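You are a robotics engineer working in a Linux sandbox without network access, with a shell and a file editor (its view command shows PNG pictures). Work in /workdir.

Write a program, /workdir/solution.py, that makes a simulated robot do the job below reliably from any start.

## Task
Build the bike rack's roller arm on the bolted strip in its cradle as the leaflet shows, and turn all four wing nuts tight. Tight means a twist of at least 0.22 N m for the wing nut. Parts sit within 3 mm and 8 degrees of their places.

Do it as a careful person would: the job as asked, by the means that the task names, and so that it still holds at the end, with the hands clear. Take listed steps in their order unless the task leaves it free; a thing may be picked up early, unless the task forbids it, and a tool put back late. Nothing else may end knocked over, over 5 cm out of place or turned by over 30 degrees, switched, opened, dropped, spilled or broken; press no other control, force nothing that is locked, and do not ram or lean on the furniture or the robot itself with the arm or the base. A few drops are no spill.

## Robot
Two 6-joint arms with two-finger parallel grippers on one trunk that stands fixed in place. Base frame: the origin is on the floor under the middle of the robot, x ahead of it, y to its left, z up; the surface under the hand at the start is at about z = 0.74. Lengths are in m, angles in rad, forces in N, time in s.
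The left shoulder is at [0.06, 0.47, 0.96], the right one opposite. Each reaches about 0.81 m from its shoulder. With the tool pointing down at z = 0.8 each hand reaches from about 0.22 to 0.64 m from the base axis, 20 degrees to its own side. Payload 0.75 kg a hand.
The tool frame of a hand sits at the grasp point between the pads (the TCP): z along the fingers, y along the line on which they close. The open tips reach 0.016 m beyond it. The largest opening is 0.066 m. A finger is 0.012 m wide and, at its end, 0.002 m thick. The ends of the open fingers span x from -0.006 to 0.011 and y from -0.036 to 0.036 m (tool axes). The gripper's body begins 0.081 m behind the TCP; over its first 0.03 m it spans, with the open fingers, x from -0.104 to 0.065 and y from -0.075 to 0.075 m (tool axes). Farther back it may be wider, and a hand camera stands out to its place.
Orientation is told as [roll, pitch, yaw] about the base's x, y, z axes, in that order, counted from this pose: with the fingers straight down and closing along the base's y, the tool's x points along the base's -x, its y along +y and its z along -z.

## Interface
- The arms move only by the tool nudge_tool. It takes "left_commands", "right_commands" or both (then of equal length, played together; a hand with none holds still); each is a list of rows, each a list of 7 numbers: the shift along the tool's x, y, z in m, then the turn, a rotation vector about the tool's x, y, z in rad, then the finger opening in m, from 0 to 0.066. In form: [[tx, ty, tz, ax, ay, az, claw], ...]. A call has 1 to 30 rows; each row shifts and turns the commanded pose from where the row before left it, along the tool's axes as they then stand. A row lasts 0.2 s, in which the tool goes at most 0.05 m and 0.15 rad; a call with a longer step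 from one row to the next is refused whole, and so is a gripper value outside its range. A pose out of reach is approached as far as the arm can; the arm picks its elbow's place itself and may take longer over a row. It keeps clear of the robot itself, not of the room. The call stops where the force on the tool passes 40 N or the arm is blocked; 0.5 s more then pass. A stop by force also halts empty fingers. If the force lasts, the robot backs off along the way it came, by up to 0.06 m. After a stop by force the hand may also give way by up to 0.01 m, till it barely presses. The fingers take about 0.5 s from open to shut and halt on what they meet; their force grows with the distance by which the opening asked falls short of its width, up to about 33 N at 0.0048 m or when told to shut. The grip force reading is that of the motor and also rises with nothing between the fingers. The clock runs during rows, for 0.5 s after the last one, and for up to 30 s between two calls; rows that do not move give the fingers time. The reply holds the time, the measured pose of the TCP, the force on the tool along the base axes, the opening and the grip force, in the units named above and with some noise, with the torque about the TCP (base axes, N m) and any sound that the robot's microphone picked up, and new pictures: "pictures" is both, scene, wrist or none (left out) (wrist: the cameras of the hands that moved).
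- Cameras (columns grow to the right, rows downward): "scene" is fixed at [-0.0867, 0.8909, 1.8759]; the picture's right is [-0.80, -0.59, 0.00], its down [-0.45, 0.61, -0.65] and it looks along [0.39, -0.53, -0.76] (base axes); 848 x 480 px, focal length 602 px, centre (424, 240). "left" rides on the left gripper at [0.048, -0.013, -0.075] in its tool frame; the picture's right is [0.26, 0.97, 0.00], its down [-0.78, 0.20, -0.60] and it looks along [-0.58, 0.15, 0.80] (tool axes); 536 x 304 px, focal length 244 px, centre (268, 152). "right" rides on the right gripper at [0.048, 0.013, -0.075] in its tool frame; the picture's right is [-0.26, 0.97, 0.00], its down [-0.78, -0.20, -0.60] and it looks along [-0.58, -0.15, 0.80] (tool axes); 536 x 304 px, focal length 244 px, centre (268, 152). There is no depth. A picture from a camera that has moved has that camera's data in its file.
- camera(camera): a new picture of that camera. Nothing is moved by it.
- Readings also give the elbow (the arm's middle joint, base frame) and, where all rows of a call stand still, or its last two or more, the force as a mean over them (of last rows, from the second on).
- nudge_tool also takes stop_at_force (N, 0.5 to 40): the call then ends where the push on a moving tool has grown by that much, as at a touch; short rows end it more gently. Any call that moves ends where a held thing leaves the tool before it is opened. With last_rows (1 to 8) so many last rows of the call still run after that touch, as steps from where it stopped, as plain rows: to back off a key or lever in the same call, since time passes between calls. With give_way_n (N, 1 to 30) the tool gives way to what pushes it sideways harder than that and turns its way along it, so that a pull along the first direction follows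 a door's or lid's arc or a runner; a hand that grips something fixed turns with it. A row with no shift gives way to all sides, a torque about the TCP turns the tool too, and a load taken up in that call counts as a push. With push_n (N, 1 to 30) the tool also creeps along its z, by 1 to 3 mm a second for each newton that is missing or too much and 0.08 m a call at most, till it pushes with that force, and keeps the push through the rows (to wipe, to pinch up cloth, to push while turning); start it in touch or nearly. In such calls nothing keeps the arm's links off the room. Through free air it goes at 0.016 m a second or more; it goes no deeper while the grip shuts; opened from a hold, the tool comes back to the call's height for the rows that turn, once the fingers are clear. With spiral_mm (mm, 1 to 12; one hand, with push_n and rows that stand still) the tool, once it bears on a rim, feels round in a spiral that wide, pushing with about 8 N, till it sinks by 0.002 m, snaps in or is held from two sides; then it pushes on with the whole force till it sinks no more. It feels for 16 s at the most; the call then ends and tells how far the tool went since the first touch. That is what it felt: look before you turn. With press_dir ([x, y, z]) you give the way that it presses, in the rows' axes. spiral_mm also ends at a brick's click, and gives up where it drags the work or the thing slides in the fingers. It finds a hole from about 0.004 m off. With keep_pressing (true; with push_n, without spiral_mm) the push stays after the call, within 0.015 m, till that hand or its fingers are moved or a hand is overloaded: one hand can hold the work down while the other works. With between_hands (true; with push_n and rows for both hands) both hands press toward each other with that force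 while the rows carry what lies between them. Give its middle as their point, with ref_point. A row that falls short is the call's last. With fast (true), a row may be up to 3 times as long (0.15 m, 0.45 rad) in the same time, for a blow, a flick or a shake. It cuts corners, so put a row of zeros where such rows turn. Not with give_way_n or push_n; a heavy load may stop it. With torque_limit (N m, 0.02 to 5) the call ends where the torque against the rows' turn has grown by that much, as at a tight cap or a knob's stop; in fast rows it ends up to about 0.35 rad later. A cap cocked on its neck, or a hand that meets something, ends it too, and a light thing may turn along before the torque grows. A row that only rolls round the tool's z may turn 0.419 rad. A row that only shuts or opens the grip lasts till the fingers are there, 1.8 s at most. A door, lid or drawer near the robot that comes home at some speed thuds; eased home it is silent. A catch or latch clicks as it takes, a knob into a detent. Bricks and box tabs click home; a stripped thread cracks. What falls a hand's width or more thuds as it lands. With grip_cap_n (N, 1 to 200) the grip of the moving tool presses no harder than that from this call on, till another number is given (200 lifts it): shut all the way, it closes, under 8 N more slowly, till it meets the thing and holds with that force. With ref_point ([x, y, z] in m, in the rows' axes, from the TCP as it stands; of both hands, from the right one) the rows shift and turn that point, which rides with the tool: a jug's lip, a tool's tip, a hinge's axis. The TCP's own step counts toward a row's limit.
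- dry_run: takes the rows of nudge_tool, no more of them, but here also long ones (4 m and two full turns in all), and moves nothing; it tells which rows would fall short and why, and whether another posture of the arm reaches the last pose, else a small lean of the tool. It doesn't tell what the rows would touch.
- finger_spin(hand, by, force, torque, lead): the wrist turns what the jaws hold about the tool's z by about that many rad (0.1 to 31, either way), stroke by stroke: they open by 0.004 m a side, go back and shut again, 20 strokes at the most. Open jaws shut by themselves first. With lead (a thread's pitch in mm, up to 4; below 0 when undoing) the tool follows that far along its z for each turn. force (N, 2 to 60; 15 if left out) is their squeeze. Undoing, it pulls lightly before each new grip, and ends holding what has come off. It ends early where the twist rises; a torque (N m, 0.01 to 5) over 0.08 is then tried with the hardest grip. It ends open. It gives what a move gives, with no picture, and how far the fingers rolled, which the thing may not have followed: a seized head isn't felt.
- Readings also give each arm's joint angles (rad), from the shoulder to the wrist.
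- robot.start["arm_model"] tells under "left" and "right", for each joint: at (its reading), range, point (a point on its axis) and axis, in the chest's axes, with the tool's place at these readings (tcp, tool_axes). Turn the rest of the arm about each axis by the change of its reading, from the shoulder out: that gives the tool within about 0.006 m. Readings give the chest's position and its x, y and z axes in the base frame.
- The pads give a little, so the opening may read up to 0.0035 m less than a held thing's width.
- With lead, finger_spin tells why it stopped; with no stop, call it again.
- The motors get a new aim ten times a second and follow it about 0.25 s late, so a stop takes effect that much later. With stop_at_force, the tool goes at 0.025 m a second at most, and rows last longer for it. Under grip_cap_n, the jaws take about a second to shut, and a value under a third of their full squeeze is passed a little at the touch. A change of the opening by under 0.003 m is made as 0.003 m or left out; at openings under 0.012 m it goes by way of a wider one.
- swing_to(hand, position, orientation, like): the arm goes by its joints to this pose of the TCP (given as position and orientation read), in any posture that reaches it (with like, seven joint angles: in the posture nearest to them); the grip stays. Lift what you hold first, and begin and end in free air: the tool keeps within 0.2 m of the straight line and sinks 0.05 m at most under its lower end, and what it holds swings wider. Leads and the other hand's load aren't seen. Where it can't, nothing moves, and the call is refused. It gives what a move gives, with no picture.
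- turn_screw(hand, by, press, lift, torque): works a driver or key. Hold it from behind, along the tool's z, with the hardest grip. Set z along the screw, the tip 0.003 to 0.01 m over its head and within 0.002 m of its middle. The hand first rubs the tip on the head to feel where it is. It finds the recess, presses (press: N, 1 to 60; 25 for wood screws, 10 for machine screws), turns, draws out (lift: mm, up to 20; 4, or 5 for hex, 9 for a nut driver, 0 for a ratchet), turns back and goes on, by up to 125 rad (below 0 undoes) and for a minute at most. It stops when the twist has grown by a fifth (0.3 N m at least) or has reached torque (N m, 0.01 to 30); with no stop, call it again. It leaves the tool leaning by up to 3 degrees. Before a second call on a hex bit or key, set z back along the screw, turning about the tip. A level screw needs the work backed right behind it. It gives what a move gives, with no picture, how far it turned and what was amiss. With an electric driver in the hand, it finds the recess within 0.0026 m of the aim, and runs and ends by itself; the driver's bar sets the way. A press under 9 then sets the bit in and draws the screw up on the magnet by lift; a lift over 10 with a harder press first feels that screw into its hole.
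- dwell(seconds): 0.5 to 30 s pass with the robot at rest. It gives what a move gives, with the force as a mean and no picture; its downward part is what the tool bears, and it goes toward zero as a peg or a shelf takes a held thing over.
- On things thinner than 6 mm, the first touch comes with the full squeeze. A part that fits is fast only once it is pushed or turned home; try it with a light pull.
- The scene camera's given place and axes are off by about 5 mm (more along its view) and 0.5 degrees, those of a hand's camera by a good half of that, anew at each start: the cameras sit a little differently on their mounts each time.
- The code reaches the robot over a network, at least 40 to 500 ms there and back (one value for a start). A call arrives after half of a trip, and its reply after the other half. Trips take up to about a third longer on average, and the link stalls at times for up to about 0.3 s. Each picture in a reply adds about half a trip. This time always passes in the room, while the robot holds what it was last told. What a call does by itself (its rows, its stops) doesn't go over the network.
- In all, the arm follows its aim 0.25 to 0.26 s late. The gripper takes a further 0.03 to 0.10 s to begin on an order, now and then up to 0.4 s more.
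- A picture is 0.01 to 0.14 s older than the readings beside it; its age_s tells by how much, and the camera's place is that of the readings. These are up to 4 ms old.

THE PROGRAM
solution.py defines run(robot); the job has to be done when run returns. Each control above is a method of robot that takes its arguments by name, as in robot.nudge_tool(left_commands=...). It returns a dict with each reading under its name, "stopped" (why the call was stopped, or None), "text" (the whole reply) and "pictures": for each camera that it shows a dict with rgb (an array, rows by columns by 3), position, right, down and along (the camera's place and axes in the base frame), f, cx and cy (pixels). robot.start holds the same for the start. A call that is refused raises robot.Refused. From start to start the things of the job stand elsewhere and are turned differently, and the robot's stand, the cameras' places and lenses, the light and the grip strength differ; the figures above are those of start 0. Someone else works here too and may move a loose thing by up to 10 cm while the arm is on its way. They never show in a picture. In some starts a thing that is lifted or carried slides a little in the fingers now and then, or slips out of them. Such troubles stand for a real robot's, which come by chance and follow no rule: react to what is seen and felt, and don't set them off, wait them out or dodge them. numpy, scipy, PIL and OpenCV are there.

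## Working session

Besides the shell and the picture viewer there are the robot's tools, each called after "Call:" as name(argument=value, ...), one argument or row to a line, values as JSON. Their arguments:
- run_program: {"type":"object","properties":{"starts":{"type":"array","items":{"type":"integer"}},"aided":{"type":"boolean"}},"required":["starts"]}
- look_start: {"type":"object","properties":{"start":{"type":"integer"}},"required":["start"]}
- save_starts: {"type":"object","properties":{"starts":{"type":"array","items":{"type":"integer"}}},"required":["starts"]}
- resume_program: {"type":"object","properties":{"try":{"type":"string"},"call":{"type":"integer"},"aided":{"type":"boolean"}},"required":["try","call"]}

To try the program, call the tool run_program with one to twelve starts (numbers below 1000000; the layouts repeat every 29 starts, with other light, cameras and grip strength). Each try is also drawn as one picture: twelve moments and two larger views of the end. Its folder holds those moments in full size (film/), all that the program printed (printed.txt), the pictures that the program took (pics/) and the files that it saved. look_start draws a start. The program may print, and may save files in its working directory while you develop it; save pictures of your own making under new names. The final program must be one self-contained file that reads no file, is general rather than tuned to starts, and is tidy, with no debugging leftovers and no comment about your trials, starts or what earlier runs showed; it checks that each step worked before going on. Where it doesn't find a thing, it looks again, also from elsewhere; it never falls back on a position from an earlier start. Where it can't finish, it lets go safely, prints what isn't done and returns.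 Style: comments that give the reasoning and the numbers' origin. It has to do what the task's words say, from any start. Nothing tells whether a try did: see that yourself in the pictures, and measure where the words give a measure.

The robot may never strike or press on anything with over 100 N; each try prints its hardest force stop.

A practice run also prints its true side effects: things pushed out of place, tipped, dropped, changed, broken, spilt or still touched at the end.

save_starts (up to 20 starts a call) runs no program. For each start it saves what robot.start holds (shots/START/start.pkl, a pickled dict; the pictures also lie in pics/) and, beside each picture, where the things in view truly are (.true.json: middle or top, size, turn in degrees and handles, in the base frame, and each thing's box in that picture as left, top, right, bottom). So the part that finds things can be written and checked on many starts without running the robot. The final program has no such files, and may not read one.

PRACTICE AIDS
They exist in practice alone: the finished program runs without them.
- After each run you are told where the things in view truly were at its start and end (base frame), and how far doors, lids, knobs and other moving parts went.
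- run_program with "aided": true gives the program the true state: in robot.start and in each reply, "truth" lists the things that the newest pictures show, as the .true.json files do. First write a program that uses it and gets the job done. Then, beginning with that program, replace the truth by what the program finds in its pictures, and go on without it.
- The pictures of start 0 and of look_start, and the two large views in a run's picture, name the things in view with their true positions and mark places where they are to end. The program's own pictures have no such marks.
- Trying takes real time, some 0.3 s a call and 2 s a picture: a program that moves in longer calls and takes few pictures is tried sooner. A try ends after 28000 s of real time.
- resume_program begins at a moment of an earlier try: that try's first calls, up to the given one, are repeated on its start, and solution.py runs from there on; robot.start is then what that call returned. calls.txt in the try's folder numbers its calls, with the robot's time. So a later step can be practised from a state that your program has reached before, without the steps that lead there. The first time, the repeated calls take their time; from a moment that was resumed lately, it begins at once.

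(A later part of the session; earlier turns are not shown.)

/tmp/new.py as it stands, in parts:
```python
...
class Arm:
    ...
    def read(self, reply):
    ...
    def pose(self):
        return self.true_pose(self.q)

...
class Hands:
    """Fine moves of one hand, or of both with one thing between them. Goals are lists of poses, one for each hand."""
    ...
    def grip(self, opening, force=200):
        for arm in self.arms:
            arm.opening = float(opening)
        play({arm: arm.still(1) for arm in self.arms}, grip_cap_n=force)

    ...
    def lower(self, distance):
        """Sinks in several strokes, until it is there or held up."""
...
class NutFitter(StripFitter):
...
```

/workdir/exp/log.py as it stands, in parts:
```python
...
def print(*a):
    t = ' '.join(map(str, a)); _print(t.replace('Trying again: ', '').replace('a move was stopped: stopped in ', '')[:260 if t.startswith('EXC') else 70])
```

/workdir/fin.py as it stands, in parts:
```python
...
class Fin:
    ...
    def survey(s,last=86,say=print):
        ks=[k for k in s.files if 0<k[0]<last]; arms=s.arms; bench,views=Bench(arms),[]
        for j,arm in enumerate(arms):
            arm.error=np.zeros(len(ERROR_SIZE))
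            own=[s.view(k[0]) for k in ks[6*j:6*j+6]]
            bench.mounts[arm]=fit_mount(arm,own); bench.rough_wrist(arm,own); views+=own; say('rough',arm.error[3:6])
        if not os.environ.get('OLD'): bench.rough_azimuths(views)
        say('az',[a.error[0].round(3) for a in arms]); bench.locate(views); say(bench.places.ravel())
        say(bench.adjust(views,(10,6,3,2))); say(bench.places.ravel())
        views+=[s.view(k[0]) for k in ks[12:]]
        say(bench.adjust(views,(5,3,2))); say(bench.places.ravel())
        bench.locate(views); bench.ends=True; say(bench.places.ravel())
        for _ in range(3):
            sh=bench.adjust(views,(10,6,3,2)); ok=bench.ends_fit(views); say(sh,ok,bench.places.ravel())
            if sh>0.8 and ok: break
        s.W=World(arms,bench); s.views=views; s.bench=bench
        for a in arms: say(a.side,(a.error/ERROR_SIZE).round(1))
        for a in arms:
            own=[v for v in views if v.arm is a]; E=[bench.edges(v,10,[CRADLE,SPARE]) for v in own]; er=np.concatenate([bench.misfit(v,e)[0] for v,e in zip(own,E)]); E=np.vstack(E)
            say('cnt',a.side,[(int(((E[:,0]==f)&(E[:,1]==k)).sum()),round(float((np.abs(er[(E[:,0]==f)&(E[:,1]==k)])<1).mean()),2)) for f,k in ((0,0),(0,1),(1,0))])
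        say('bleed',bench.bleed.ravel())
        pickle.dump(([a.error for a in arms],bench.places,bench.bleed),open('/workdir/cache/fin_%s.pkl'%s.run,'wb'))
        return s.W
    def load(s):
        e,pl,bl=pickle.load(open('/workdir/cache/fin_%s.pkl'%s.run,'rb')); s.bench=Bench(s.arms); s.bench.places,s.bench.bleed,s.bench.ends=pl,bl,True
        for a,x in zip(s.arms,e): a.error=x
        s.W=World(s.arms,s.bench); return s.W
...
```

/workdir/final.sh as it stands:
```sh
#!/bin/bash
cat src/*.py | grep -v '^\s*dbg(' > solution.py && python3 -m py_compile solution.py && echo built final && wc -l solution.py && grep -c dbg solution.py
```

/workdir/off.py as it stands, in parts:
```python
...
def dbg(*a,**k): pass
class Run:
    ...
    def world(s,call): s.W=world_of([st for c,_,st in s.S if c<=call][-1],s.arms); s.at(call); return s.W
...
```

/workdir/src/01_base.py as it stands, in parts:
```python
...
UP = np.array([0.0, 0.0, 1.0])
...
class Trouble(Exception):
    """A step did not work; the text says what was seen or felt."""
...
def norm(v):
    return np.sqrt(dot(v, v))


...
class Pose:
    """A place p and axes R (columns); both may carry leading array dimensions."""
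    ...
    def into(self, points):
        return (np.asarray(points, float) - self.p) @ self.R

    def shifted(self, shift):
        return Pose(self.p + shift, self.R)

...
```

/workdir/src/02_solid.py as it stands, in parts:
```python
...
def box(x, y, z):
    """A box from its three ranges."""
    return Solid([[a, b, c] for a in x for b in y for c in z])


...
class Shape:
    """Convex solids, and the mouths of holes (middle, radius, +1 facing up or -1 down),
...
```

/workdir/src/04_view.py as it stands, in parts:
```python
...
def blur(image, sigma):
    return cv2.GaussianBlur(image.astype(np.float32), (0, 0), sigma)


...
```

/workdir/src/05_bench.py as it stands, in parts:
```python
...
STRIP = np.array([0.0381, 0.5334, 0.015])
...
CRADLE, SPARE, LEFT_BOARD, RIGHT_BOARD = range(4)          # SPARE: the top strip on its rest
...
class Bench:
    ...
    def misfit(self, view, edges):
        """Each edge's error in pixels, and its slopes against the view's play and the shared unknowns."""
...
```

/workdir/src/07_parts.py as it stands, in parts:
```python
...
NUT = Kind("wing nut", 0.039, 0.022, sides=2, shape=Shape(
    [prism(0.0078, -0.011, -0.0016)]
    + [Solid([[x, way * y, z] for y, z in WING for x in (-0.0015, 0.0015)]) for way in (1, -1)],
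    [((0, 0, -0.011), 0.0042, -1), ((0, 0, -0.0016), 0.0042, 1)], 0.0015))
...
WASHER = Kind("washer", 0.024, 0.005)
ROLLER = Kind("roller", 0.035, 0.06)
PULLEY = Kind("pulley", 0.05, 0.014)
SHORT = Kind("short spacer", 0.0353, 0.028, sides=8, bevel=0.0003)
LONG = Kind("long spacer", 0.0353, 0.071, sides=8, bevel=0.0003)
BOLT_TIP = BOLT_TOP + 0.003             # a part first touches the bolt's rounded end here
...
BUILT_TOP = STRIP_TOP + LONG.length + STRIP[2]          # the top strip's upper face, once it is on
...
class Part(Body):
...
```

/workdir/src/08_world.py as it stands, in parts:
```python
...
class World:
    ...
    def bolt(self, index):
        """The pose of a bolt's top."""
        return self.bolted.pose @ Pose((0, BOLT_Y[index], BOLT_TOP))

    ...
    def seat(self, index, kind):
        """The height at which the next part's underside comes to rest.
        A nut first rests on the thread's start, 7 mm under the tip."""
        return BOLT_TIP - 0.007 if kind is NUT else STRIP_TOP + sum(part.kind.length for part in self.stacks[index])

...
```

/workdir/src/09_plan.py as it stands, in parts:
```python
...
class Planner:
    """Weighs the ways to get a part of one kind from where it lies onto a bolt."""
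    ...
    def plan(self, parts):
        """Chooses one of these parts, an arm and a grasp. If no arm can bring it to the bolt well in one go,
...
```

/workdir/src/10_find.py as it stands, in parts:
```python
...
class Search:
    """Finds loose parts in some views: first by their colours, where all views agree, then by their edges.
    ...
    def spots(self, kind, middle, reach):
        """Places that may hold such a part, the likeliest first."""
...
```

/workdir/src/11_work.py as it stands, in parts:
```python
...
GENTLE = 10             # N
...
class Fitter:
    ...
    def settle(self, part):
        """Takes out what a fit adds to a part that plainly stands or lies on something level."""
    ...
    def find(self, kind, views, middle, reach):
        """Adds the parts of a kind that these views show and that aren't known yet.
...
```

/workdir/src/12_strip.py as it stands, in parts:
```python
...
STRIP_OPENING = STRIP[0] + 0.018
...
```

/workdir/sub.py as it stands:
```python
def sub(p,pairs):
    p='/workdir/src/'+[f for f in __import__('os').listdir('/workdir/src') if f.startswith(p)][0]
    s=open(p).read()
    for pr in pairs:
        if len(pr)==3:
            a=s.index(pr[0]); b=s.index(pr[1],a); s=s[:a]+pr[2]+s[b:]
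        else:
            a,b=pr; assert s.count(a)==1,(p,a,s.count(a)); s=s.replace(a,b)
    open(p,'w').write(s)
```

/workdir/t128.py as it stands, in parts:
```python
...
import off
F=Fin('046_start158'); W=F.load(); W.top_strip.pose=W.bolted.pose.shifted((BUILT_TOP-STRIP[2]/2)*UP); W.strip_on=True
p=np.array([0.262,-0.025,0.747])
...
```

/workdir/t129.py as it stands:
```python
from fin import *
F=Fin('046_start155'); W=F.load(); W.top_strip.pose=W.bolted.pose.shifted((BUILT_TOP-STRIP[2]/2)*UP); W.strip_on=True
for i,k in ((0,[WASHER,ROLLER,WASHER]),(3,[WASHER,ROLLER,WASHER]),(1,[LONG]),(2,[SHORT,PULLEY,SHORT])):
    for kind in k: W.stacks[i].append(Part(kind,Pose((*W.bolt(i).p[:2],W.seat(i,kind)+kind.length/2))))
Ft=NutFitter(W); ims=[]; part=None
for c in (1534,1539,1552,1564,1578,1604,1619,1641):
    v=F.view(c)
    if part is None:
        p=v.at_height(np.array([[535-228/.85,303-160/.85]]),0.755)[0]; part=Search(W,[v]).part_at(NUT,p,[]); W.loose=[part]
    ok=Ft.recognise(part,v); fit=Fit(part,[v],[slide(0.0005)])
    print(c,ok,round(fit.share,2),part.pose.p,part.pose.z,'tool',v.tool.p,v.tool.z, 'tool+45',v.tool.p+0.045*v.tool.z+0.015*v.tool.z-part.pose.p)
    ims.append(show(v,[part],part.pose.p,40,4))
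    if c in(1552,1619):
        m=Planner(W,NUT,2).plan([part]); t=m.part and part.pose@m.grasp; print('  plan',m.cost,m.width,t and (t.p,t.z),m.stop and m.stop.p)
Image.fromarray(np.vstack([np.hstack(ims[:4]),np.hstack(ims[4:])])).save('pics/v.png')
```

```bash
cd /workdir && python3 - <<'E'
from sub import sub
sub('07',[("""        self.dragged = np.zeros(3)  ""","""        self.pinches = 0                        # of a nut: how often it was pinched by one wing in vain
        self.dragged = np.zeros(3)  """),
("""STAND_SHAPE = Shape([box((-0.3, 0.195), ""","""STAND_FRONT = 0.195
STAND_SHAPE = Shape([box((-0.3, STAND_FRONT), """)])
sub('10',[("""        score = blur(score, 0.2 * kind.width / step)
        # The table begins 0.25 m in front of the cradle; what lies on the floor beyond it is of no account.
        score[self.world.cradle.pose.into(cells)[..., 0] < -0.235] = 0
""","""        # The table begins at the robot's stand, or else 0.25 m in front of the cradle.
        on_table = (cells[..., 0] > STAND_FRONT) & (self.world.cradle.pose.into(cells)[..., 0] > -0.24)
        score = blur(score * on_table, 0.2 * kind.width / step)
""")])
sub('11',[("""        if max(scores) > 0.3:
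            part.pose, part.views = fits[np.argmax(scores)].pose, [view] + part.views[:3]
            self.settle(part)
        return max(scores) > 0.3
""","""        # What a search has found anew where a close look was in vain is worth two tries of the fingers.
        anew = part.failures < 2 and any(norm(part.pose.p - place) < 0.015 for place in self.in_vain)
        there = max(scores) > (0.19 if anew else 0.3)
        if there:
            part.pose, part.views = fits[np.argmax(scores)].pose, [view] + part.views[:3]
            self.settle(part)
        return there
""")])
sub('12',[("""    def set_strip(self):
        \"\"\"Takes the top strip from its rest and lowers it over the bolts.\"\"\"
""","""    def lower_strip(self, distance):
        \"\"\"Lowers the top strip along the bolts. Hands that bear sideways jam it there, and a pull would then lift the
        whole work. So they open, which takes that load off, and go on with a light grip.\"\"\"
        hands = Hands(*self.world.arms)
        short = hands.lower(distance).max()
        for arm in hands.arms:
            arm.held = None
        for _ in range(2):
            dbg("lowered", off=short)
            if short > 0.008:
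                hands.grip(STRIP_OPENING)
                hands.grip(0, GENTLE)
                short = hands.lower(short).max()

    def set_strip(self):
        \"\"\"Takes the top strip from its rest and lowers it over the bolts.\"\"\"
"""),("""                short = hands.lower(BOLT_TIP - depth - BUILT_TOP + STRIP[2])
                dbg("lowered", off=short)
                if short.max() > 0.008:
                    raise Trouble("the top strip jams on the bolts")
""","""                self.lower_strip(BOLT_TIP - depth - BUILT_TOP + STRIP[2])
""")])
sub('05',[("""        \"\"\"Whether each arm sees its end of the bolted strip within 1.5 pixels of where it should.\"\"\"
        for arm in self.arms:
            errors = []
            for view in (view for view in views if view.arm is arm):
                edges = self.edges(view, 10, [CRADLE])
                errors += list(self.misfit(view, edges)[0][arm.sign * edges[:, 3] > STRIP[1] / 2 - 1e-6])
            if not errors or np.median(np.abs(errors)) > 1.5:
                return False
        return True
""","""        \"\"\"Whether each arm sees the bolted strip, and most of all its own end, within 1.5 pixels of where it should.\"\"\"
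        for arm in self.arms:
            seen = [(view, self.edges(view, 10, [CRADLE])) for view in views if view.arm is arm]
            near = np.concatenate([np.abs(self.misfit(view, edges)[0]) < 1.5 for view, edges in seen])
            at_end = np.concatenate([arm.sign * edges[:, 3] > STRIP[1] / 2 - 1e-6 for _, edges in seen])
            if not at_end.any() or near[at_end].mean() < 0.5 or near.mean() < 0.7:
                return False
        return True
""")])
E
cat > t131.py <<'E'
from fin import *
import off
F=Fin('046_start158'); W=F.load(); W.top_strip.pose=W.bolted.pose.shifted((BUILT_TOP-STRIP[2]/2)*UP); W.strip_on=True
for i,k in ((0,[WASHER,ROLLER,WASHER,NUT]),(3,[WASHER,ROLLER,WASHER,NUT]),(1,[LONG,NUT]),(2,[SHORT,PULLEY,SHORT])):
    for kind in k: W.stacks[i].append(Part(kind,Pose((*W.bolt(i).p[:2],W.seat(i,kind)+kind.length/2))))
Ft=NutFitter(W); p=np.array([0.262,-0.025,0.747])
print([k for k in F.files if k[0]>1470])
for cs in ((1473,1476,1479,1482),[k[0] for k in F.files if 1483<k[0]<1570],[k[0] for k in F.files if 1570<k[0]<1632]):
    V=[F.view(c) for c in cs]; W.loose=[]
    print(cs[0],Search(W,V).spots(NUT,p,(.15,.15))[:5,:2].ravel()); Ft.find(NUT,V,p,(.15,.15)); print([(q.score,q.pose.p,q.pose.z) for q in W.loose])
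    for q in W.loose:
        m=Planner(W,NUT,2).plan([q]); print(m.cost,m.width,m.stop and m.stop.p)
E
(python3 t131.py > /tmp/a.txt 2>&1 &) ; sed -e 's/    if c in(1552,1619):/    if c in(1552,1619):\n        part.pinches=2; part.failures=2/' t129.py > t132.py; python3 t132.py; sleep 5; cat /tmp/a.txt; grep -n "BOLT_TOP =\|STRIP_TOP =\|^LONG\|^TABLE" src/*.py
```

```text
1534 True 0.61 [ 0.4247 -0.2654  0.7505] [ 0.6575 -0.1899 -0.7291] tool [ 0.4236 -0.2772  0.8075] [ 0.0002 -0.0012 -1.    ] tool+45 [-0.0011 -0.0118 -0.003 ]
1539 True 0.53 [ 0.4247 -0.2667  0.7504] [ 0.6603 -0.1823 -0.7285] tool [ 0.43   -0.2816  0.8115] [ 0.001   0.0007 -1.    ] tool+45 [ 0.0053 -0.0149  0.0011]
1552 True 0.56 [ 0.428  -0.2627  0.7504] [ 0.6556 -0.1776 -0.7339] tool [ 0.4188 -0.271   0.8094] [ 0.1098 -0.1345 -0.9848] tool+45 [-0.0027 -0.0163 -0.0001]
  plan 14.390465625433924 0 (array([ 0.4306, -0.2642,  0.7788]), array([ 0., -0., -1.])) [ 0.3934 -0.2427  0.7504]
1564 True 0.57 [ 0.4323 -0.2608  0.7503] [ 0.652  -0.1792 -0.7367] tool [ 0.4253 -0.2669  0.8102] [ 0.11   -0.1344 -0.9848] tool+45 [-0.0004 -0.0142  0.0008]
1578 True 0.59 [ 0.4326 -0.2586  0.7508] [ 0.6528 -0.2158 -0.7262] tool [ 0.4355 -0.2913  0.8046] [-0.076   0.3771 -0.9231] tool+45 [-0.0016 -0.0101 -0.0016]
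1604 False 0.14 [ 0.4326 -0.2586  0.7508] [ 0.6528 -0.2158 -0.7262] tool [ 0.4397 -0.2866  0.8067] [ 0.0201  0.2486 -0.9684] tool+45 [ 0.0084 -0.013  -0.0022]
1619 False 0.07 [ 0.4326 -0.2586  0.7508] [ 0.6528 -0.2158 -0.7262] tool [ 0.4235 -0.2594  0.8019] [ 0.3453 -0.1565 -0.9254] tool+45 [ 0.0116 -0.0101 -0.0044]
  plan 14.221172512607751 0 (array([ 0.4352, -0.2601,  0.7791]), array([ 0.,  0., -1.])) [ 0.3979 -0.2386  0.7508]
1641 False 0.04 [ 0.4326 -0.2586  0.7508] [ 0.6528 -0.2158 -0.7262] tool [ 0.463  -0.297   0.7964] [-0.172   0.4951 -0.8516] tool+45 [ 0.0201 -0.0087 -0.0054]
src/05_bench.py:7:TABLE, BOARD_TOP, STRIP_TOP, BOLT_TOP = 0.74, 0.749, 0.783, 0.88
src/07_parts.py:27:LONG = Kind("long spacer", 0.0353, 0.071, sides=8, bevel=0.0003)
```

```bash
cd /workdir && sleep 10; cat /tmp/a.txt; python3 - <<'E'
import re
s=open('fin.py').read()
s=s.replace("        say('bleed',bench.bleed.ravel())","""        for a in arms:
            seen=[(v,bench.edges(v,10,[CRADLE])) for v in views if v.arm is a]
            near=np.concatenate([np.abs(bench.misfit(v,e)[0])<1.5 for v,e in seen]); end=np.concatenate([a.sign*e[:,3]>STRIP[1]/2-1e-6 for _,e in seen]); say('NEAR',near.mean(),near[end].mean(),end.sum())""")
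open('fin.py','w').write(s)
E
ls shots | tr '\n' ' '; (python3 fin.py 046_start148 046_start149 | grep -E "NEAR|True|False|046" > /tmp/b.txt &); python3 fin.py 046_start155 046_start158 | grep -E "NEAR|True|False|046"; sleep 4; cat /tmp/b.txt
```

```text
[(1473, 'r'), (1476, 'r'), (1479, 'r'), (1482, 'r'), (1486, 'r'), (1489, 'r'), (1492, 'r'), (1495, 'r'), (1498, 'r'), (1503, 'r'), (1507, 'r'), (1510, 'r'), (1513, 'r'), (1517, 'r'), (1521, 'r'), (1525, 'r'), (1528, 'r'), (1531, 'r'), (1534, 'r'), (1538, 'r'), (1541, 'r'), (1544, 'r'), (1547, 'r'), (1550, 'r'), (1555, 'r'), (1559, 'r'), (1562, 'r'), (1565, 'r'), (1568, 'r'), (1573, 'l'), (1576, 'l'), (1579, 'l'), (1582, 'l'), (1586, 'l'), (1589, 'l'), (1592, 'l'), (1595, 'l'), (1598, 'l'), (1601, 'l'), (1604, 'l'), (1607, 'l'), (1610, 'l'), (1613, 'l'), (1616, 'l'), (1619, 'l'), (1622, 'l'), (1625, 'l'), (1628, 'l'), (1633, 'l'), (1636, 'l'), (1639, 'l'), (1642, 'l'), (1645, 'l'), (1648, 'l'), (1651, 'l'), (1654, 'l'), (1657, 'l'), (1660, 'l'), (1663, 'l'), (1666, 'l'), (1669, 'l'), (1672, 'l'), (1675, 'l'), (1678, 'l'), (1681, 'l'), (1685, 'l'), (1688, 'l'), (1691, 'l'), (1694, 'l')]
1473 [ 0.26  -0.027]
[(np.float64(0.4316243636453128), array([ 0.2634, -0.0308,  0.7466]), array([ 0.2012, -0.9098, -0.363 ]))]
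4.700316309490913 0.01 [0.307  0.0299 0.7467]
1486 [ 0.26  -0.027  0.196 -0.051]
[(np.float64(0.33678736300909523), array([ 0.3844, -0.1059,  0.7665]), array([-0.7732,  0.0571, -0.6316]))]
2.540430388755003 0.01 [0.307  0.0299 0.7474]
1573 [ 0.264 -0.027]
[(np.float64(0.4995904373328722), array([ 0.2642, -0.0306,  0.7459]), array([ 0.1174, -0.8564, -0.5028]))]
4.972126443633583 0.01 [0.307  0.0299 0.7466]
0 1 10 11 12 13 14 148 149 15 155 158 16 17 18 19 2 20 21 22 23 24 25 26 27 28 3 4 5 6 7 8 9 046_start155 90 30
0.9889522451888809 True [ 0.5244  0.0325  0.0037  0.6275  0.0746  0.0938  0.4976  0.4226  0.0042  0.497  -0.3558 -0.078 ]
cnt left [(1046, 0.97), (818, 1.0), (1216, 1.0)]
NEAR 0.9817596566523605 0.9896373056994818 193
NEAR 0.9906651108518086 0.9865470852017937 223
046_start158 89 30
0.9899949341438703 True [ 0.4175 -0.1699  0.0024  0.5258 -0.1884 -0.0214  0.3913  0.2201  0.0026  0.393  -0.56    0.0024]
NEAR 0.9808153477218226 1.0 167
NEAR 0.9874776386404294 1.0 211
046_start148 90 30
0.9916977499699193 True [ 0.5204  0.0309  0.0028  0.6306  0.0645  0.1061  0.4941  0.421   0.002   0.496  -0.3594  0.0033]
NEAR 0.9843831337844873 0.9958677685950413 242
NEAR 0.9850560398505604 0.9911111111111112 225
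046_start149 87 29
0.9896932515337423 True [ 0.5155  0.133   0.0079  0.6187  0.1106  0.0515  0.487   0.523   0.0073  0.5001 -0.2499 -0.0309]
NEAR 0.9935809261806511 1.0 227
NEAR 0.9753173483779972 0.9411764705882353 170
```

```bash
cd /workdir && python3 - <<'E'
from sub import sub
sub('11',[("""        # What a search has found anew where a close look was in vain is worth two tries of the fingers.
        anew = part.failures < 2 and any(norm(part.pose.p - place) < 0.015 for place in self.in_vain)
        there = max(scores) > (0.19 if anew else 0.3)
""","""        # What a search has found anew on the table where a close look was in vain is worth two tries of the fingers.
        anew = not raised and any(norm(part.pose.p - place) < 0.015 for place in self.in_vain)
        there = max(scores) > (0.19 if anew and part.failures < 2 else 0.3)
""")])
sub('05',[("""Whether each arm sees the bolted strip, and most of all its own end, within 1.5 pixels of where it should.""","""Whether each arm sees the bolted strip, with its own end, within 1.5 pixels of where it should.""")])
E
./final.sh; awk 'length>120' solution.py; python3 -m pyflakes solution.py 2>&1 | head; cp -r src bak/src_2126; md5sum solution.py
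```

```text
built final
2987 solution.py
0
python3.13: No module named pyflakes
41522967af9f0e190c17bee013fd0ff9  solution.py
```

Call:
run_program(
  starts=[159,160,161,162,163,164,165,166,167,168,169,170],
)

```text
start 159: the program ran to its end; ended at 2735 s after 1534 calls; force stops 0; side effects: none; picture: runs/048_start159/film.png
truly, at the start (base frame, m): top strip middle [0.574, 0.024, 0.768], turned -93.0 degrees; rack roller middle [0.378, 0.247, 0.77], turned 20.0 degrees; nylon washer middle [0.41, 0.337, 0.759], turned -90.0 degrees; nylon washer middle [0.41, 0.403, 0.759], turned -90.0 degrees; short spacer middle [0.48, 0.337, 0.763], turned -90.0 degrees; rack roller middle [0.579, -0.474, 0.779], turned -156.0 degrees; nylon washer middle [0.441, -0.386, 0.759], turned -88.0 degrees; nylon washer middle [0.443, -0.452, 0.759], turned -88.0 degrees; short spacer middle [0.492, -0.429, 0.763], turned -9.0 degrees; rope pulley middle [0.58, -0.39, 0.763], turned 11.0 degrees; long spacer middle [0.639, 0.336, 0.758], turned 87.0 degrees; wing nut middle [0.293, 0.342, 0.748], turned 151.0 degrees; wing nut middle [0.342, 0.429, 0.757], turned -134.0 degrees; wing nut middle [0.367, -0.344, 0.751], turned -16.0 degrees; wing nut middle [0.4, -0.476, 0.757], turned -161.0 degrees; bolted strip middle [0.47, -0.02, 0.823], turned -90.0 degrees
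truly, at the end (base frame, m): top strip middle [0.469, -0.022, 0.861], turned -90.0 degrees; rack roller middle [0.471, 0.22, 0.818], turned 25.0 degrees; short spacer middle [0.47, -0.091, 0.839], turned -106.0 degrees; rack roller middle [0.47, -0.262, 0.818], turned -156.0 degrees; short spacer middle [0.47, -0.092, 0.797], turned -158.0 degrees; rope pulley middle [0.47, -0.091, 0.818], turned 75.0 degrees; wing nut middle [0.47, -0.091, 0.88], turned 64.0 degrees; wing nut middle [0.47, 0.221, 0.88], turned 62.0 degrees; wing nut middle [0.47, -0.262, 0.88], turned 89.0 degrees; left peg board middle [0.448, 0.362, 0.751], turned -88.0 degrees; right peg board middle [0.478, -0.417, 0.752], turned -88.0 degrees
Trying again: the fingers closed to 0.0319 m on a wing nut.
Trying again: a move was stopped: stopped in row 1 (right hand): the held thing left the tool; the commanded pose is now the measured one.
Trying again: a move was stopped: stopped in row 3 (left hand): the held thing left the tool; the commanded pose is now the measured one.
Trying again: the wing nut has slipped out of the left hand.
The roller arm is built and its four wing nuts are tight.

start 160: the program ran to its end; ended at 3035 s after 1782 calls; force stops 0; side effects: arm jig was pushed out of place; picture: runs/048_start160/film.png
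truly, at the start (base frame, m): top strip middle [0.62, -0.071, 0.768], turned -90.0 degrees; rack roller middle [0.532, 0.272, 0.779], turned 167.0 degrees; nylon washer middle [0.46, 0.27, 0.759], turned -89.0 degrees; nylon washer middle [0.459, 0.336, 0.759], turned -89.0 degrees; short spacer middle [0.406, 0.184, 0.754], turned -117.0 degrees; rack roller middle [0.616, -0.51, 0.779], turned -152.0 degrees; nylon washer middle [0.46, -0.424, 0.759], turned -93.0 degrees; nylon washer middle [0.457, -0.49, 0.759], turned -93.0 degrees; short spacer middle [0.53, -0.427, 0.763], turned -93.0 degrees; rope pulley middle [0.527, -0.493, 0.764], turned -93.0 degrees; long spacer middle [0.559, 0.355, 0.784], turned -15.0 degrees; wing nut middle [0.355, 0.293, 0.757], turned -72.0 degrees; wing nut middle [0.36, 0.365, 0.757], turned -178.0 degrees; wing nut middle [0.617, -0.407, 0.757], turned -115.0 degrees; wing nut middle [0.359, -0.453, 0.757], turned 151.0 degrees; bolted strip middle [0.52, -0.07, 0.823], turned -90.0 degrees
truly, at the end (base frame, m): top strip middle [0.483, 0.011, 0.861], turned -96.0 degrees; rack roller middle [0.507, 0.253, 0.818], turned 163.0 degrees; short spacer middle [0.476, -0.057, 0.839], turned -179.0 degrees; rack roller middle [0.458, -0.228, 0.818], turned -144.0 degrees; short spacer middle [0.476, -0.057, 0.797], turned 90.0 degrees; rope pulley middle [0.475, -0.057, 0.818], turned -70.0 degrees; long spacer middle [0.483, 0.013, 0.818], turned 172.0 degrees; wing nut middle [0.475, -0.058, 0.88], turned 75.0 degrees; wing nut middle [0.506, 0.252, 0.88], turned 57.0 degrees; wing nut middle [0.458, -0.228, 0.88], turned 90.0 degrees; left peg board middle [0.489, 0.368, 0.751], turned -89.0 degrees; right peg board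 middle [0.495, -0.456, 0.752], turned -93.0 degrees
Trying again: the washer does not sit in the fingers as it should.
Trying again: the washer has slipped out of the right hand.
Trying again: a bolt is not to be seen where it was.
Trying again: the wing nut has slipped out of the right hand.
The roller arm is built and its four wing nuts are tight.

start 161: the program ran to its end; ended at 2409 s after 1469 calls; force stops 0; side effects: none; picture: runs/048_start161/film.png
truly, at the start (base frame, m): top strip middle [0.571, 0.096, 0.768], turned -88.0 degrees; rack roller middle [0.546, 0.441, 0.779], turned -91.0 degrees; nylon washer middle [0.406, 0.444, 0.759], turned -91.0 degrees; nylon washer middle [0.408, 0.51, 0.759], turned -91.0 degrees; short spacer middle [0.494, 0.406, 0.761], turned -92.0 degrees; rack roller middle [0.294, -0.375, 0.77], turned 148.0 degrees; nylon washer middle [0.42, -0.281, 0.759], turned -90.0 degrees; nylon washer middle [0.42, -0.347, 0.759], turned -90.0 degrees; short spacer middle [0.467, -0.321, 0.763], turned -87.0 degrees; rope pulley middle [0.551, -0.39, 0.753], turned 56.0 degrees; long spacer middle [0.503, 0.501, 0.784], turned -151.0 degrees; wing nut middle [0.336, 0.445, 0.76], turned 179.0 degrees; wing nut middle [0.287, 0.494, 0.748], turned -41.0 degrees; wing nut middle [0.311, -0.26, 0.748], turned 62.0 degrees; wing nut middle [0.367, -0.393, 0.748], turned 123.0 degrees; bolted strip middle [0.47, 0.08, 0.823], turned -90.0 degrees
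truly, at the end (base frame, m): top strip middle [0.47, 0.081, 0.861], turned -90.0 degrees; rack roller middle [0.47, 0.321, 0.818], turned -90.0 degrees; short spacer middle [0.468, 0.011, 0.797], turned 22.0 degrees; rack roller middle [0.469, -0.16, 0.818], turned 152.0 degrees; short spacer middle [0.47, 0.01, 0.839], turned -85.0 degrees; rope pulley middle [0.47, 0.01, 0.818], turned -139.0 degrees; long spacer middle [0.47, 0.082, 0.818], turned -158.0 degrees; wing nut middle [0.469, 0.322, 0.88], turned -131.0 degrees; wing nut middle [0.469, 0.011, 0.88], turned -158.0 degrees; wing nut middle [0.469, -0.161, 0.88], turned 90.0 degrees; wing nut middle [0.469, 0.081, 0.88], turned 146.0 degrees; left peg board middle [0.442, 0.476, 0.751], turned -91.0 degrees; right peg board middle [0.454, -0.313, 0.752], turned -90.0 degrees
Trying again: a move was stopped: stopped in row 3 (left hand): the held thing left the tool; the commanded pose is now the measured one.
The roller arm is built and its four wing nuts are tight.

start 162: the program ran to its end; ended at 2199 s after 1405 calls; force stops 0; side effects: none; picture: runs/048_start162/film.png
truly, at the start (base frame, m): top strip middle [0.624, 0.174, 0.768], turned -84.0 degrees; rack roller middle [0.595, 0.486, 0.779], turned -90.0 degrees; nylon washer middle [0.455, 0.487, 0.759], turned -90.0 degrees; nylon washer middle [0.455, 0.553, 0.759], turned -90.0 degrees; short spacer middle [0.408, 0.396, 0.754], turned -179.0 degrees; rack roller middle [0.412, -0.207, 0.779], turned -17.0 degrees; nylon washer middle [0.46, -0.227, 0.759], turned -90.0 degrees; nylon washer middle [0.46, -0.293, 0.759], turned -90.0 degrees; short spacer middle [0.506, -0.311, 0.763], turned 178.0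 degrees; rope pulley middle [0.641, -0.313, 0.755], turned -134.0 degrees; long spacer middle [0.626, 0.627, 0.758], turned 178.0 degrees; wing nut middle [0.36, 0.574, 0.757], turned -19.0 degrees; wing nut middle [0.342, 0.528, 0.748], turned 12.0 degrees; wing nut middle [0.342, -0.189, 0.748], turned 59.0 degrees; wing nut middle [0.345, -0.314, 0.748], turned 0.0 degrees; bolted strip middle [0.52, 0.13, 0.823], turned -90.0 degrees
truly, at the end (base frame, m): top strip middle [0.52, 0.129, 0.861], turned -90.0 degrees; rack roller middle [0.52, 0.371, 0.818], turned -89.0 degrees; short spacer middle [0.521, 0.059, 0.797], turned -66.0 degrees; rack roller middle [0.519, -0.112, 0.818], turned 78.0 degrees; short spacer middle [0.521, 0.059, 0.839], turned 141.0 degrees; rope pulley middle [0.52, 0.059, 0.818], turned -94.0 degrees; long spacer middle [0.52, 0.129, 0.818], turned -157.0 degrees; wing nut middle [0.519, -0.112, 0.879], turned 163.0 degrees; wing nut middle [0.52, 0.129, 0.88], turned 57.0 degrees; wing nut middle [0.521, 0.371, 0.88], turned 53.0 degrees; left peg board middle [0.489, 0.52, 0.751], turned -90.0 degrees; plywood spacer middle [0.148, -0.853, 0.931], turned 92.0 degrees
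The roller arm is built and its four wing nuts are tight.

start 163: the program ran to its end; ended at 2473 s after 1462 calls; force stops 0; side effects: none; picture: runs/048_start163/film.png
truly, at the start (base frame, m): top strip middle [0.622, 0.168, 0.768], turned -92.0 degrees; rack roller middle [0.397, 0.474, 0.779], turned -174.0 degrees; nylon washer middle [0.448, 0.49, 0.759], turned -90.0 degrees; nylon washer middle [0.449, 0.556, 0.759], turned -90.0 degrees; short spacer middle [0.392, 0.344, 0.754], turned -83.0 degrees; rack roller middle [0.609, -0.286, 0.779], turned 117.0 degrees; nylon washer middle [0.46, -0.227, 0.759], turned -90.0 degrees; nylon washer middle [0.46, -0.293, 0.759], turned -90.0 degrees; short spacer middle [0.517, -0.198, 0.763], turned 66.0 degrees; rope pulley middle [0.529, -0.332, 0.754], turned -73.0 degrees; long spacer middle [0.591, 0.635, 0.758], turned -173.0 degrees; wing nut middle [0.504, 0.511, 0.757], turned -12.0 degrees; wing nut middle [0.409, 0.597, 0.748], turned 108.0 degrees; wing nut middle [0.374, -0.208, 0.757], turned -157.0 degrees; wing nut middle [0.374, -0.334, 0.748], turned 71.0 degrees; bolted strip middle [0.52, 0.13, 0.823], turned -90.0 degrees
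truly, at the end (base frame, m): top strip middle [0.519, 0.133, 0.861], turned -90.0 degrees; rack roller middle [0.519, 0.372, 0.818], turned -176.0 degrees; short spacer middle [0.519, 0.061, 0.797], turned 22.0 degrees; short spacer middle [0.518, 0.062, 0.839], turned 7.0 degrees; rope pulley middle [0.518, 0.062, 0.818], turned 85.0 degrees; long spacer middle [0.519, 0.132, 0.818], turned -160.0 degrees; wing nut middle [0.518, -0.109, 0.88], turned -83.0 degrees; wing nut middle [0.518, 0.062, 0.88], turned 65.0 degrees; wing nut middle [0.519, 0.374, 0.88], turned -104.0 degrees; wing nut middle [0.519, 0.132, 0.88], turned 168.0 degrees; left peg board middle [0.483, 0.522, 0.751], turned -90.0 degrees
Trying again: a move was stopped: stopped in row 1 (left hand): the held thing left the tool; the commanded pose is now the measured one.
The roller arm is built and its four wing nuts are tight.

start 164: the program ran to its end; ended at 2460 s after 1385 calls; force stops 0; side effects: none; picture: runs/048_start164/film.png
truly, at the start (base frame, m): top strip middle [0.625, 0.139, 0.768], turned -90.0 degrees; rack roller middle [0.581, 0.411, 0.757], turned -10.0 degrees; nylon washer middle [0.46, 0.487, 0.759], turned -90.0 degrees; nylon washer middle [0.46, 0.553, 0.759], turned -90.0 degrees; short spacer middle [0.535, 0.458, 0.763], turned 71.0 degrees; rack roller middle [0.609, -0.249, 0.779], turned -6.0 degrees; nylon washer middle [0.46, -0.227, 0.759], turned -90.0 degrees; nylon washer middle [0.46, -0.293, 0.759], turned -90.0 degrees; short spacer middle [0.509, -0.224, 0.763], turned -22.0 degrees; rope pulley middle [0.559, -0.338, 0.753], turned 101.0 degrees; long spacer middle [0.628, 0.546, 0.784], turned 108.0 degrees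; wing nut middle [0.361, 0.523, 0.757], turned -37.0 degrees; wing nut middle [0.531, 0.526, 0.757], turned -139.0 degrees; wing nut middle [0.366, -0.246, 0.757], turned -133.0 degrees; wing nut middle [0.345, -0.328, 0.748], turned 1.0 degrees; bolted strip middle [0.52, 0.13, 0.823], turned -90.0 degrees
truly, at the end (base frame, m): top strip middle [0.517, 0.128, 0.861], turned -90.0 degrees; rack roller middle [0.521, 0.37, 0.818], turned -45.0 degrees; short spacer middle [0.518, 0.059, 0.797], turned 150.0 degrees; rack roller middle [0.516, -0.112, 0.818], turned -5.0 degrees; rope pulley middle [0.518, 0.059, 0.818], turned -150.0 degrees; long spacer middle [0.517, 0.129, 0.818], turned 149.0 degrees; wing nut middle [0.52, 0.37, 0.88], turned -101.0 degrees; wing nut middle [0.519, 0.129, 0.88], turned 54.0 degrees; wing nut middle [0.517, -0.113, 0.88], turned 97.0 degrees; wing nut middle [0.518, 0.059, 0.88], turned -49.0 degrees; left peg board middle [0.494, 0.52, 0.751], turned -90.0 degrees; plywood spacer middle [0.149, -0.853, 0.931], turned 92.0 degrees; right peg board middle [0.484, -0.267, 0.752], turned -89.0 degrees
Trying again: the fingers closed to 0.0025 m on a wing nut.
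Trying again: a move was stopped: stopped in row 3 (right hand): the held thing left the tool; the commanded pose is now the measured one.
Trying again: the fingers closed to 0.0025 m on a wing nut.
The roller arm is built and its four wing nuts are tight.

start 165: the program ran to its end; ended at 2548 s after 1412 calls; force stops 0; side effects: none; picture: runs/048_start165/film.png
truly, at the start (base frame, m): top strip middle [0.574, 0.129, 0.768], turned -92.0 degrees; rack roller middle [0.388, 0.418, 0.77], turned 95.0 degrees; nylon washer middle [0.41, 0.487, 0.759], turned -90.0 degrees; nylon washer middle [0.41, 0.553, 0.759], turned -90.0 degrees; short spacer middle [0.343, 0.338, 0.754], turned 87.0 degrees; rack roller middle [0.574, -0.276, 0.779], turned -80.0 degrees; nylon washer middle [0.41, -0.227, 0.759], turned -90.0 degrees; nylon washer middle [0.41, -0.293, 0.759], turned -90.0 degrees; short spacer middle [0.486, -0.187, 0.76], turned -91.0 degrees; rope pulley middle [0.569, -0.192, 0.755], turned 48.0 degrees; long spacer middle [0.468, 0.534, 0.784], turned 83.0 degrees; wing nut middle [0.336, 0.527, 0.757], turned 5.0 degrees; wing nut middle [0.292, 0.526, 0.748], turned -88.0 degrees; wing nut middle [0.317, -0.251, 0.757], turned 42.0 degrees; wing nut middle [0.473, -0.314, 0.757], turned -75.0 degrees; bolted strip middle [0.47, 0.13, 0.823], turned -90.0 degrees
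truly, at the end (base frame, m): top strip middle [0.468, 0.129, 0.861], turned -90.0 degrees; rack roller middle [0.47, 0.373, 0.818], turned 98.0 degrees; short spacer middle [0.468, 0.062, 0.797], turned -89.0 degrees; rack roller middle [0.468, -0.11, 0.818], turned -119.0 degrees; short spacer middle [0.47, 0.061, 0.839], turned -179.0 degrees; rope pulley middle [0.47, 0.06, 0.818], turned 43.0 degrees; long spacer middle [0.468, 0.13, 0.818], turned 67.0 degrees; wing nut middle [0.47, 0.372, 0.88], turned -120.0 degrees; wing nut middle [0.469, 0.061, 0.88], turned 63.0 degrees; wing nut middle [0.468, -0.111, 0.88], turned 89.0 degrees; wing nut middle [0.469, 0.131, 0.88], turned 55.0 degrees; left peg board middle [0.446, 0.52, 0.751], turned -90.0 degrees; right peg board middle [0.447, -0.26, 0.752], turned -90.0 degrees
Trying again: the fingers closed to 0.0125 m on a wing nut.
Trying again: the fingers closed to 0.0252 m on a wing nut.
Trying again: the fingers met something on their way to a wing nut.
The roller arm is built and its four wing nuts are tight.

start 166: the program ran to its end; ended at 2537 s after 1462 calls; force stops 0; side effects: none; picture: runs/048_start166/film.png
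truly, at the start (base frame, m): top strip middle [0.63, 0.099, 0.768], turned -90.0 degrees; rack roller middle [0.599, 0.406, 0.77], turned -30.0 degrees; nylon washer middle [0.46, 0.487, 0.759], turned -90.0 degrees; nylon washer middle [0.46, 0.553, 0.759], turned -90.0 degrees; short spacer middle [0.414, 0.402, 0.754], turned 109.0 degrees; rack roller middle [0.615, -0.246, 0.779], turned 102.0 degrees; nylon washer middle [0.469, -0.249, 0.759], turned -81.0 degrees; nylon washer middle [0.48, -0.314, 0.759], turned -81.0 degrees; short spacer middle [0.344, -0.211, 0.754], turned -56.0 degrees; rope pulley middle [0.607, -0.328, 0.755], turned -133.0 degrees; long spacer middle [0.368, 0.49, 0.784], turned -12.0 degrees; wing nut middle [0.536, 0.556, 0.757], turned -77.0 degrees; wing nut middle [0.344, 0.555, 0.748], turned -174.0 degrees; wing nut middle [0.416, -0.246, 0.757], turned 157.0 degrees; wing nut middle [0.392, -0.327, 0.757], turned 89.0 degrees; bolted strip middle [0.52, 0.13, 0.823], turned -90.0 degrees
truly, at the end (base frame, m): top strip middle [0.518, 0.128, 0.861], turned -90.0 degrees; rack roller middle [0.522, 0.37, 0.818], turned -28.0 degrees; short spacer middle [0.519, 0.058, 0.797], turned 15.0 degrees; rack roller middle [0.52, -0.113, 0.818], turned 97.0 degrees; short spacer middle [0.52, 0.06, 0.839], turned 89.0 degrees; rope pulley middle [0.519, 0.059, 0.818], turned -7.0 degrees; long spacer middle [0.519, 0.13, 0.818], turned 180.0 degrees; wing nut middle [0.521, 0.371, 0.88], turned -102.0 degrees; wing nut middle [0.52, 0.13, 0.88], turned -41.0 degrees; wing nut middle [0.519, -0.112, 0.88], turned -83.0 degrees; wing nut middle [0.519, 0.06, 0.88], turned -152.0 degrees; left peg board middle [0.496, 0.521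, 0.751], turned -90.0 degrees; plywood spacer middle [0.149, -0.853, 0.931], turned 92.0 degrees
Trying again: a move was stopped: stopped in row 3 (right hand): the held thing left the tool; the commanded pose is now the measured one.
Trying again: a move was stopped: stopped in row 3 (right hand): the held thing left the tool; the commanded pose is now the measured one.
Trying again: a move was stopped: stopped in row 3 (left hand): the held thing left the tool; the commanded pose is now the measured one.
Trying again: the fingers closed to 0.0304 m on a wing nut.
The roller arm is built and its four wing nuts are tight.

start 167: the program ran to its end; ended at 2404 s after 1504 calls; force stops 0; side effects: none; picture: runs/048_start167/film.png
truly, at the start (base frame, m): top strip middle [0.575, 0.103, 0.768], turned -91.0 degrees; rack roller middle [0.511, 0.412, 0.779], turned -29.0 degrees; nylon washer middle [0.41, 0.437, 0.759], turned -90.0 degrees; nylon washer middle [0.41, 0.503, 0.759], turned -90.0 degrees; short spacer middle [0.381, 0.341, 0.754], turned -10.0 degrees; rack roller middle [0.55, -0.277, 0.779], turned -90.0 degrees; nylon washer middle [0.41, -0.277, 0.759], turned -90.0 degrees; nylon washer middle [0.41, -0.343, 0.759], turned -90.0 degrees; short spacer middle [0.347, -0.232, 0.759], turned 18.0 degrees; rope pulley middle [0.537, -0.353, 0.756], turned 55.0 degrees; long spacer middle [0.554, 0.532, 0.784], turned 22.0 degrees; wing nut middle [0.353, 0.464, 0.757], turned 147.0 degrees; wing nut middle [0.33, 0.544, 0.748], turned 107.0 degrees; wing nut middle [0.336, -0.392, 0.748], turned -100.0 degrees; wing nut middle [0.598, -0.268, 0.748], turned 71.0 degrees; left peg board middle [0.445, 0.47, 0.751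], turned -90.0 degrees
truly, at the end (base frame, m): top strip middle [0.468, 0.079, 0.861], turned -90.0 degrees; rack roller middle [0.47, 0.322, 0.818], turned -32.0 degrees; rack roller middle [0.467, -0.161, 0.818], turned -92.0 degrees; short spacer middle [0.468, 0.01, 0.797], turned -15.0 degrees; rope pulley middle [0.469, 0.01, 0.818], turned 165.0 degrees; long spacer middle [0.468, 0.079, 0.818], turned 22.0 degrees; wing nut middle [0.47, 0.321, 0.88], turned 55.0 degrees; wing nut middle [0.468, -0.162, 0.88], turned 89.0 degrees; wing nut middle [0.468, 0.01, 0.88], turned -64.0 degrees; wing nut middle [0.469, 0.08, 0.88], turned 158.0 degrees; left peg board middle [0.447, 0.472, 0.751], turned -91.0 degrees; right peg board middle [0.443, -0.312, 0.752], turned -90.0 degrees
Trying again: a move was stopped: stopped in row 3 (left hand): the held thing left the tool; the commanded pose is now the measured one.
Trying again: a move was stopped: stopped in row 3 (left hand): the held thing left the tool; the commanded pose is now the measured one.
Trying again: a move was stopped: stopped in row 3 (right hand): the held thing left the tool; the commanded pose is now the measured one.
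The roller arm is built and its four wing nuts are tight.

start 168: the program ran to its end; ended at 2851 s after 1445 calls; force stops 0; side effects: none; picture: runs/048_start168/film.png
truly, at the start (base frame, m): top strip middle [0.627, -0.06, 0.768], turned -87.0 degrees; rack roller middle [0.629, 0.276, 0.779], turned -157.0 degrees; nylon washer middle [0.468, 0.275, 0.759], turned -88.0 degrees; nylon washer middle [0.466, 0.341, 0.759], turned -88.0 degrees; short spacer middle [0.538, 0.278, 0.763], turned -88.0 degrees; rack roller middle [0.576, -0.355, 0.757], turned -178.0 degrees; nylon washer middle [0.458, -0.43, 0.759], turned -90.0 degrees; nylon washer middle [0.458, -0.496, 0.759], turned -90.0 degrees; short spacer middle [0.528, -0.43, 0.763], turned -90.0 degrees; rope pulley middle [0.613, -0.511, 0.756], turned 53.0 degrees; long spacer middle [0.606, 0.346, 0.784], turned -88.0 degrees; wing nut middle [0.385, 0.322, 0.757], turned 65.0 degrees; wing nut middle [0.517, 0.341, 0.757], turned -54.0 degrees; wing nut middle [0.414, -0.425, 0.757], turned -171.0 degrees; wing nut middle [0.368, -0.489, 0.757], turned -79.0 degrees; bolted strip middle [0.52, -0.07, 0.823], turned -90.0 degrees
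truly, at the end (base frame, m): top strip middle [0.52, -0.071, 0.861], turned -90.0 degrees; rack roller middle [0.519, 0.17, 0.818], turned -158.0 degrees; short spacer middle [0.518, -0.142, 0.839], turned -158.0 degrees; rack roller middle [0.519, -0.313, 0.818], turned -146.0 degrees; short spacer middle [0.519, -0.142, 0.797], turned -22.0 degrees; rope pulley middle [0.518, -0.142, 0.818], turned 52.0 degrees; long spacer middle [0.52, -0.072, 0.818], turned -69.0 degrees; wing nut middle [0.518, -0.313, 0.88], turned 90.0 degrees; wing nut middle [0.52, 0.17, 0.88], turned -127.0 degrees; wing nut middle [0.519, -0.141, 0.88], turned -118.0 degrees; wing nut middle [0.519, -0.071, 0.88], turned 57.0 degrees; right peg board middle [0.493, -0.462, 0.752], turned -90.0 degrees; left peg board middle [0.501, 0.307, 0.751], turned -87.0 degrees
Trying again: the fingers met something on their way to a wing nut.
Trying again: the fingers closed to 0.0000 m on a wing nut.
Trying again: a move was stopped: stopped in row 3 (right hand): the held thing left the tool; the commanded pose is now the measured one.
The roller arm is built and its four wing nuts are tight.

start 169: the program ran to its end; ended at 2507 s after 1470 calls; force stops 0; side effects: none; picture: runs/048_start169/film.png
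truly, at the start (base frame, m): top strip middle [0.525, 0.113, 0.768], turned -91.0 degrees; rack roller middle [0.311, 0.384, 0.77], turned 26.0 degrees; nylon washer middle [0.352, 0.482, 0.759], turned -90.0 degrees; nylon washer middle [0.352, 0.548, 0.759], turned -90.0 degrees; short spacer middle [0.534, 0.468, 0.761], turned 50.0 degrees; rack roller middle [0.514, -0.31, 0.779], turned -173.0 degrees; nylon washer middle [0.388, -0.226, 0.759], turned -92.0 degrees; nylon washer middle [0.386, -0.292, 0.759], turned -92.0 degrees; short spacer middle [0.334, -0.241, 0.763], turned 152.0 degrees; rope pulley middle [0.445, -0.251, 0.76], turned 58.0 degrees; long spacer middle [0.443, 0.64, 0.758], turned 174.0 degrees; wing nut middle [0.25, 0.48, 0.757], turned 52.0 degrees; wing nut middle [0.243, 0.547, 0.75], turned 69.0 degrees; wing nut middle [0.342, -0.18, 0.748], turned -100.0 degrees; wing nut middle [0.342, -0.33, 0.748], turned -132.0 degrees; bolted strip middle [0.42, 0.13, 0.823], turned -90.0 degrees
truly, at the end (base frame, m): top strip middle [0.42, 0.132, 0.861], turned -90.0 degrees; rack roller middle [0.421, 0.373, 0.818], turned 23.0 degrees; short spacer middle [0.42, 0.061, 0.797], turned 25.0 degrees; rack roller middle [0.42, -0.11, 0.818], turned -124.0 degrees; rope pulley middle [0.421, 0.061, 0.818], turned -100.0 degrees; long spacer middle [0.42, 0.131, 0.818], turned -103.0 degrees; wing nut middle [0.42, 0.373, 0.88], turned -128.0 degrees; wing nut middle [0.42, -0.11, 0.88], turned 91.0 degrees; wing nut middle [0.42, 0.061, 0.88], turned -115.0 degrees; wing nut middle [0.42, 0.131, 0.88], turned 56.0 degrees; left peg board middle [0.388, 0.515, 0.751], turned -90.0 degrees; right peg board middle [0.421, -0.261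, 0.752], turned -92.0 degrees
Trying again: the fingers closed to 0.0333 m on a wing nut.
The roller arm is built and its four wing nuts are tight.

start 170: the program ran to its end; ended at 2637 s after 1522 calls; force stops 2, the hardest at 40 N; side effects: arm base tipped; picture: runs/048_start170/film.png
truly, at the start (base frame, m): top strip middle [0.629, 0.068, 0.768], turned -89.0 degrees; rack roller middle [0.598, 0.388, 0.779], turned -88.0 degrees; nylon washer middle [0.456, 0.449, 0.759], turned -88.0 degrees; short spacer middle [0.528, 0.386, 0.763], turned -88.0 degrees; rack roller middle [0.6, -0.327, 0.779], turned -90.0 degrees; nylon washer middle [0.46, -0.327, 0.759], turned -90.0 degrees; nylon washer middle [0.46, -0.393, 0.759], turned -90.0 degrees; short spacer middle [0.506, -0.431, 0.76], turned 14.0 degrees; rope pulley middle [0.581, -0.41, 0.756], turned -146.0 degrees; long spacer middle [0.6, 0.481, 0.784], turned 68.0 degrees; wing nut middle [0.518, 0.484, 0.75], turned -16.0 degrees; wing nut middle [0.338, 0.465, 0.748], turned -24.0 degrees; wing nut middle [0.501, -0.319, 0.757], turned -70.0 degrees; wing nut middle [0.38, -0.432, 0.75], turned 20.0 degrees; bolted strip middle [0.52, 0.03, 0.823], turned -90.0 degrees; arm cradle middle [0.52, 0.03, 0.76], turned -90.0 degrees
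truly, at the end (base frame, m): top strip middle [0.343, -0.19, 0.762], turned -104.0 degrees; rack roller middle [0.442, 0.034, 0.77], turned -103.0 degrees; short spacer middle [0.347, -0.264, 0.764], turned -111.0 degrees; rack roller middle [0.326, -0.435, 0.765], turned -105.0 degrees; nylon washer middle [0.295, -0.427, 0.76], turned -106.0 degrees; nylon washer middle [0.357, -0.443, 0.771], turned -104.0 degrees; short spacer middle [0.388, -0.273, 0.771], turned -60.0 degrees; rope pulley middle [0.367, -0.269, 0.768], turned -90.0 degrees; long spacer middle [0.384, -0.2, 0.769], turned -104.0 degrees; wing nut middle [0.383, 0.048, 0.762], turned 88.0 degrees; wing nut middle [0.325, -0.186, 0.759], turned 86.0 degrees; wing nut middle [0.267, -0.42, 0.757], turned -113.0 degrees; wing nut middle [0.303, -0.253, 0.757], turned -98.0 degrees; bolted strip middle [0.379, -0.199, 0.768], turned -104.0 degrees; right peg board middle [0.499, -0.359, 0.752], turned -91.0 degrees; left peg board middle [0.489, 0.419, 0.751], turned -87.0 degrees
Trying again: a move was stopped: stopped in row 11 (right hand): the held thing left the tool; the commanded pose is now the measured one.
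Trying again: the wing nut has slipped out of the left hand.
Trying again: a move was stopped: stopped in row 12 (right hand): the held thing left the tool; the commanded pose is now the measured one.
Trying again: the wing nut is not to be seen on its bolt.
Trying again: a move was stopped: stopped in row 2 (right hand): the force on the tool passed its limit at 40 N (the readings are from after the stop); the commanded pose is now the measured one.
Trying again: a move was stopped: stopped in row 3 (right hand): the force on the tool passed its limit at 40 N (the readings are from after the stop); the commanded pose is now the measured one.
Trying again: a bolt is not to be seen where it was.
Trying again: the wing nut has slipped out of the left hand.
Trying again: a strip is not to be seen.
Trying again: a strip is not to be seen.
Giving up: no wing nut could be brought onto bolt 3. Not done: wing nut tight on bolt 3, last check of the wing nuts.
```

```bash
cd /workdir; md5sum solution.py; ls runs | tail -14; ls runs/048_start170 runs/048_start170/film; cat runs/048_start170/printed.txt | cut -c1-160; cat lp.py
```

```text
41522967af9f0e190c17bee013fd0ff9  solution.py
046_start157
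046_start158
048_start159
048_start160
048_start161
048_start162
048_start163
048_start164
048_start165
048_start166
048_start167
048_start168
048_start169
048_start170
runs/048_start170:
calls.txt
film
film.png
pics
printed.txt
solution.py

runs/048_start170/film:
00_0s.png
01_51s.png
02_164s.png
03_254s.png
04_393s.png
05_603s.png
06_917s.png
07_1134s.png
08_1397s.png
09_1720s.png
10_2345s.png
11_2637s.png
Trying again: a move was stopped: stopped in row 11 (right hand): the held thing left the tool; the commanded pose is now the measured one.
Trying again: the wing nut has slipped out of the left hand.
Trying again: a move was stopped: stopped in row 12 (right hand): the held thing left the tool; the commanded pose is now the measured one.
Trying again: the wing nut is not to be seen on its bolt.
Trying again: a move was stopped: stopped in row 2 (right hand): the force on the tool passed its limit at 40 N (the readings are from after the stop); the comm
Trying again: a move was stopped: stopped in row 3 (right hand): the force on the tool passed its limit at 40 N (the readings are from after the stop); the comm
Trying again: a bolt is not to be seen where it was.
Trying again: the wing nut has slipped out of the left hand.
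Trying again: a strip is not to be seen.
Trying again: a strip is not to be seen.
Giving up: no wing nut could be brought onto bolt 3. Not done: wing nut tight on bolt 3, last check of the wing nuts.
import glob,re,sys
def pics(run):
    return sorted(glob.glob('runs/%s/pics/*_left.png'%run)+glob.glob('runs/%s/pics/*_right.png'%run),key=num)
def num(f): return int(re.findall(r'(\d+)_',f)[-1])
if __name__=='__main__':
    lo,hi=int(sys.argv[2]),int(sys.argv[3])
    fs=[f for f in pics(sys.argv[1]) if lo<=num(f)<=hi]
    print(' '.join(f.split('/')[-1][:-4].replace('_left','L').replace('_right','R') for f in fs))
    if len(sys.argv)>4:
        import mont
        sel=[int(x) for x in sys.argv[5].split(',')] if len(sys.argv)>5 else None
        mont.mont([f for f in fs if not sel or num(f) in sel],'pics/%s.png'%sys.argv[4],3,0.85,True)
```

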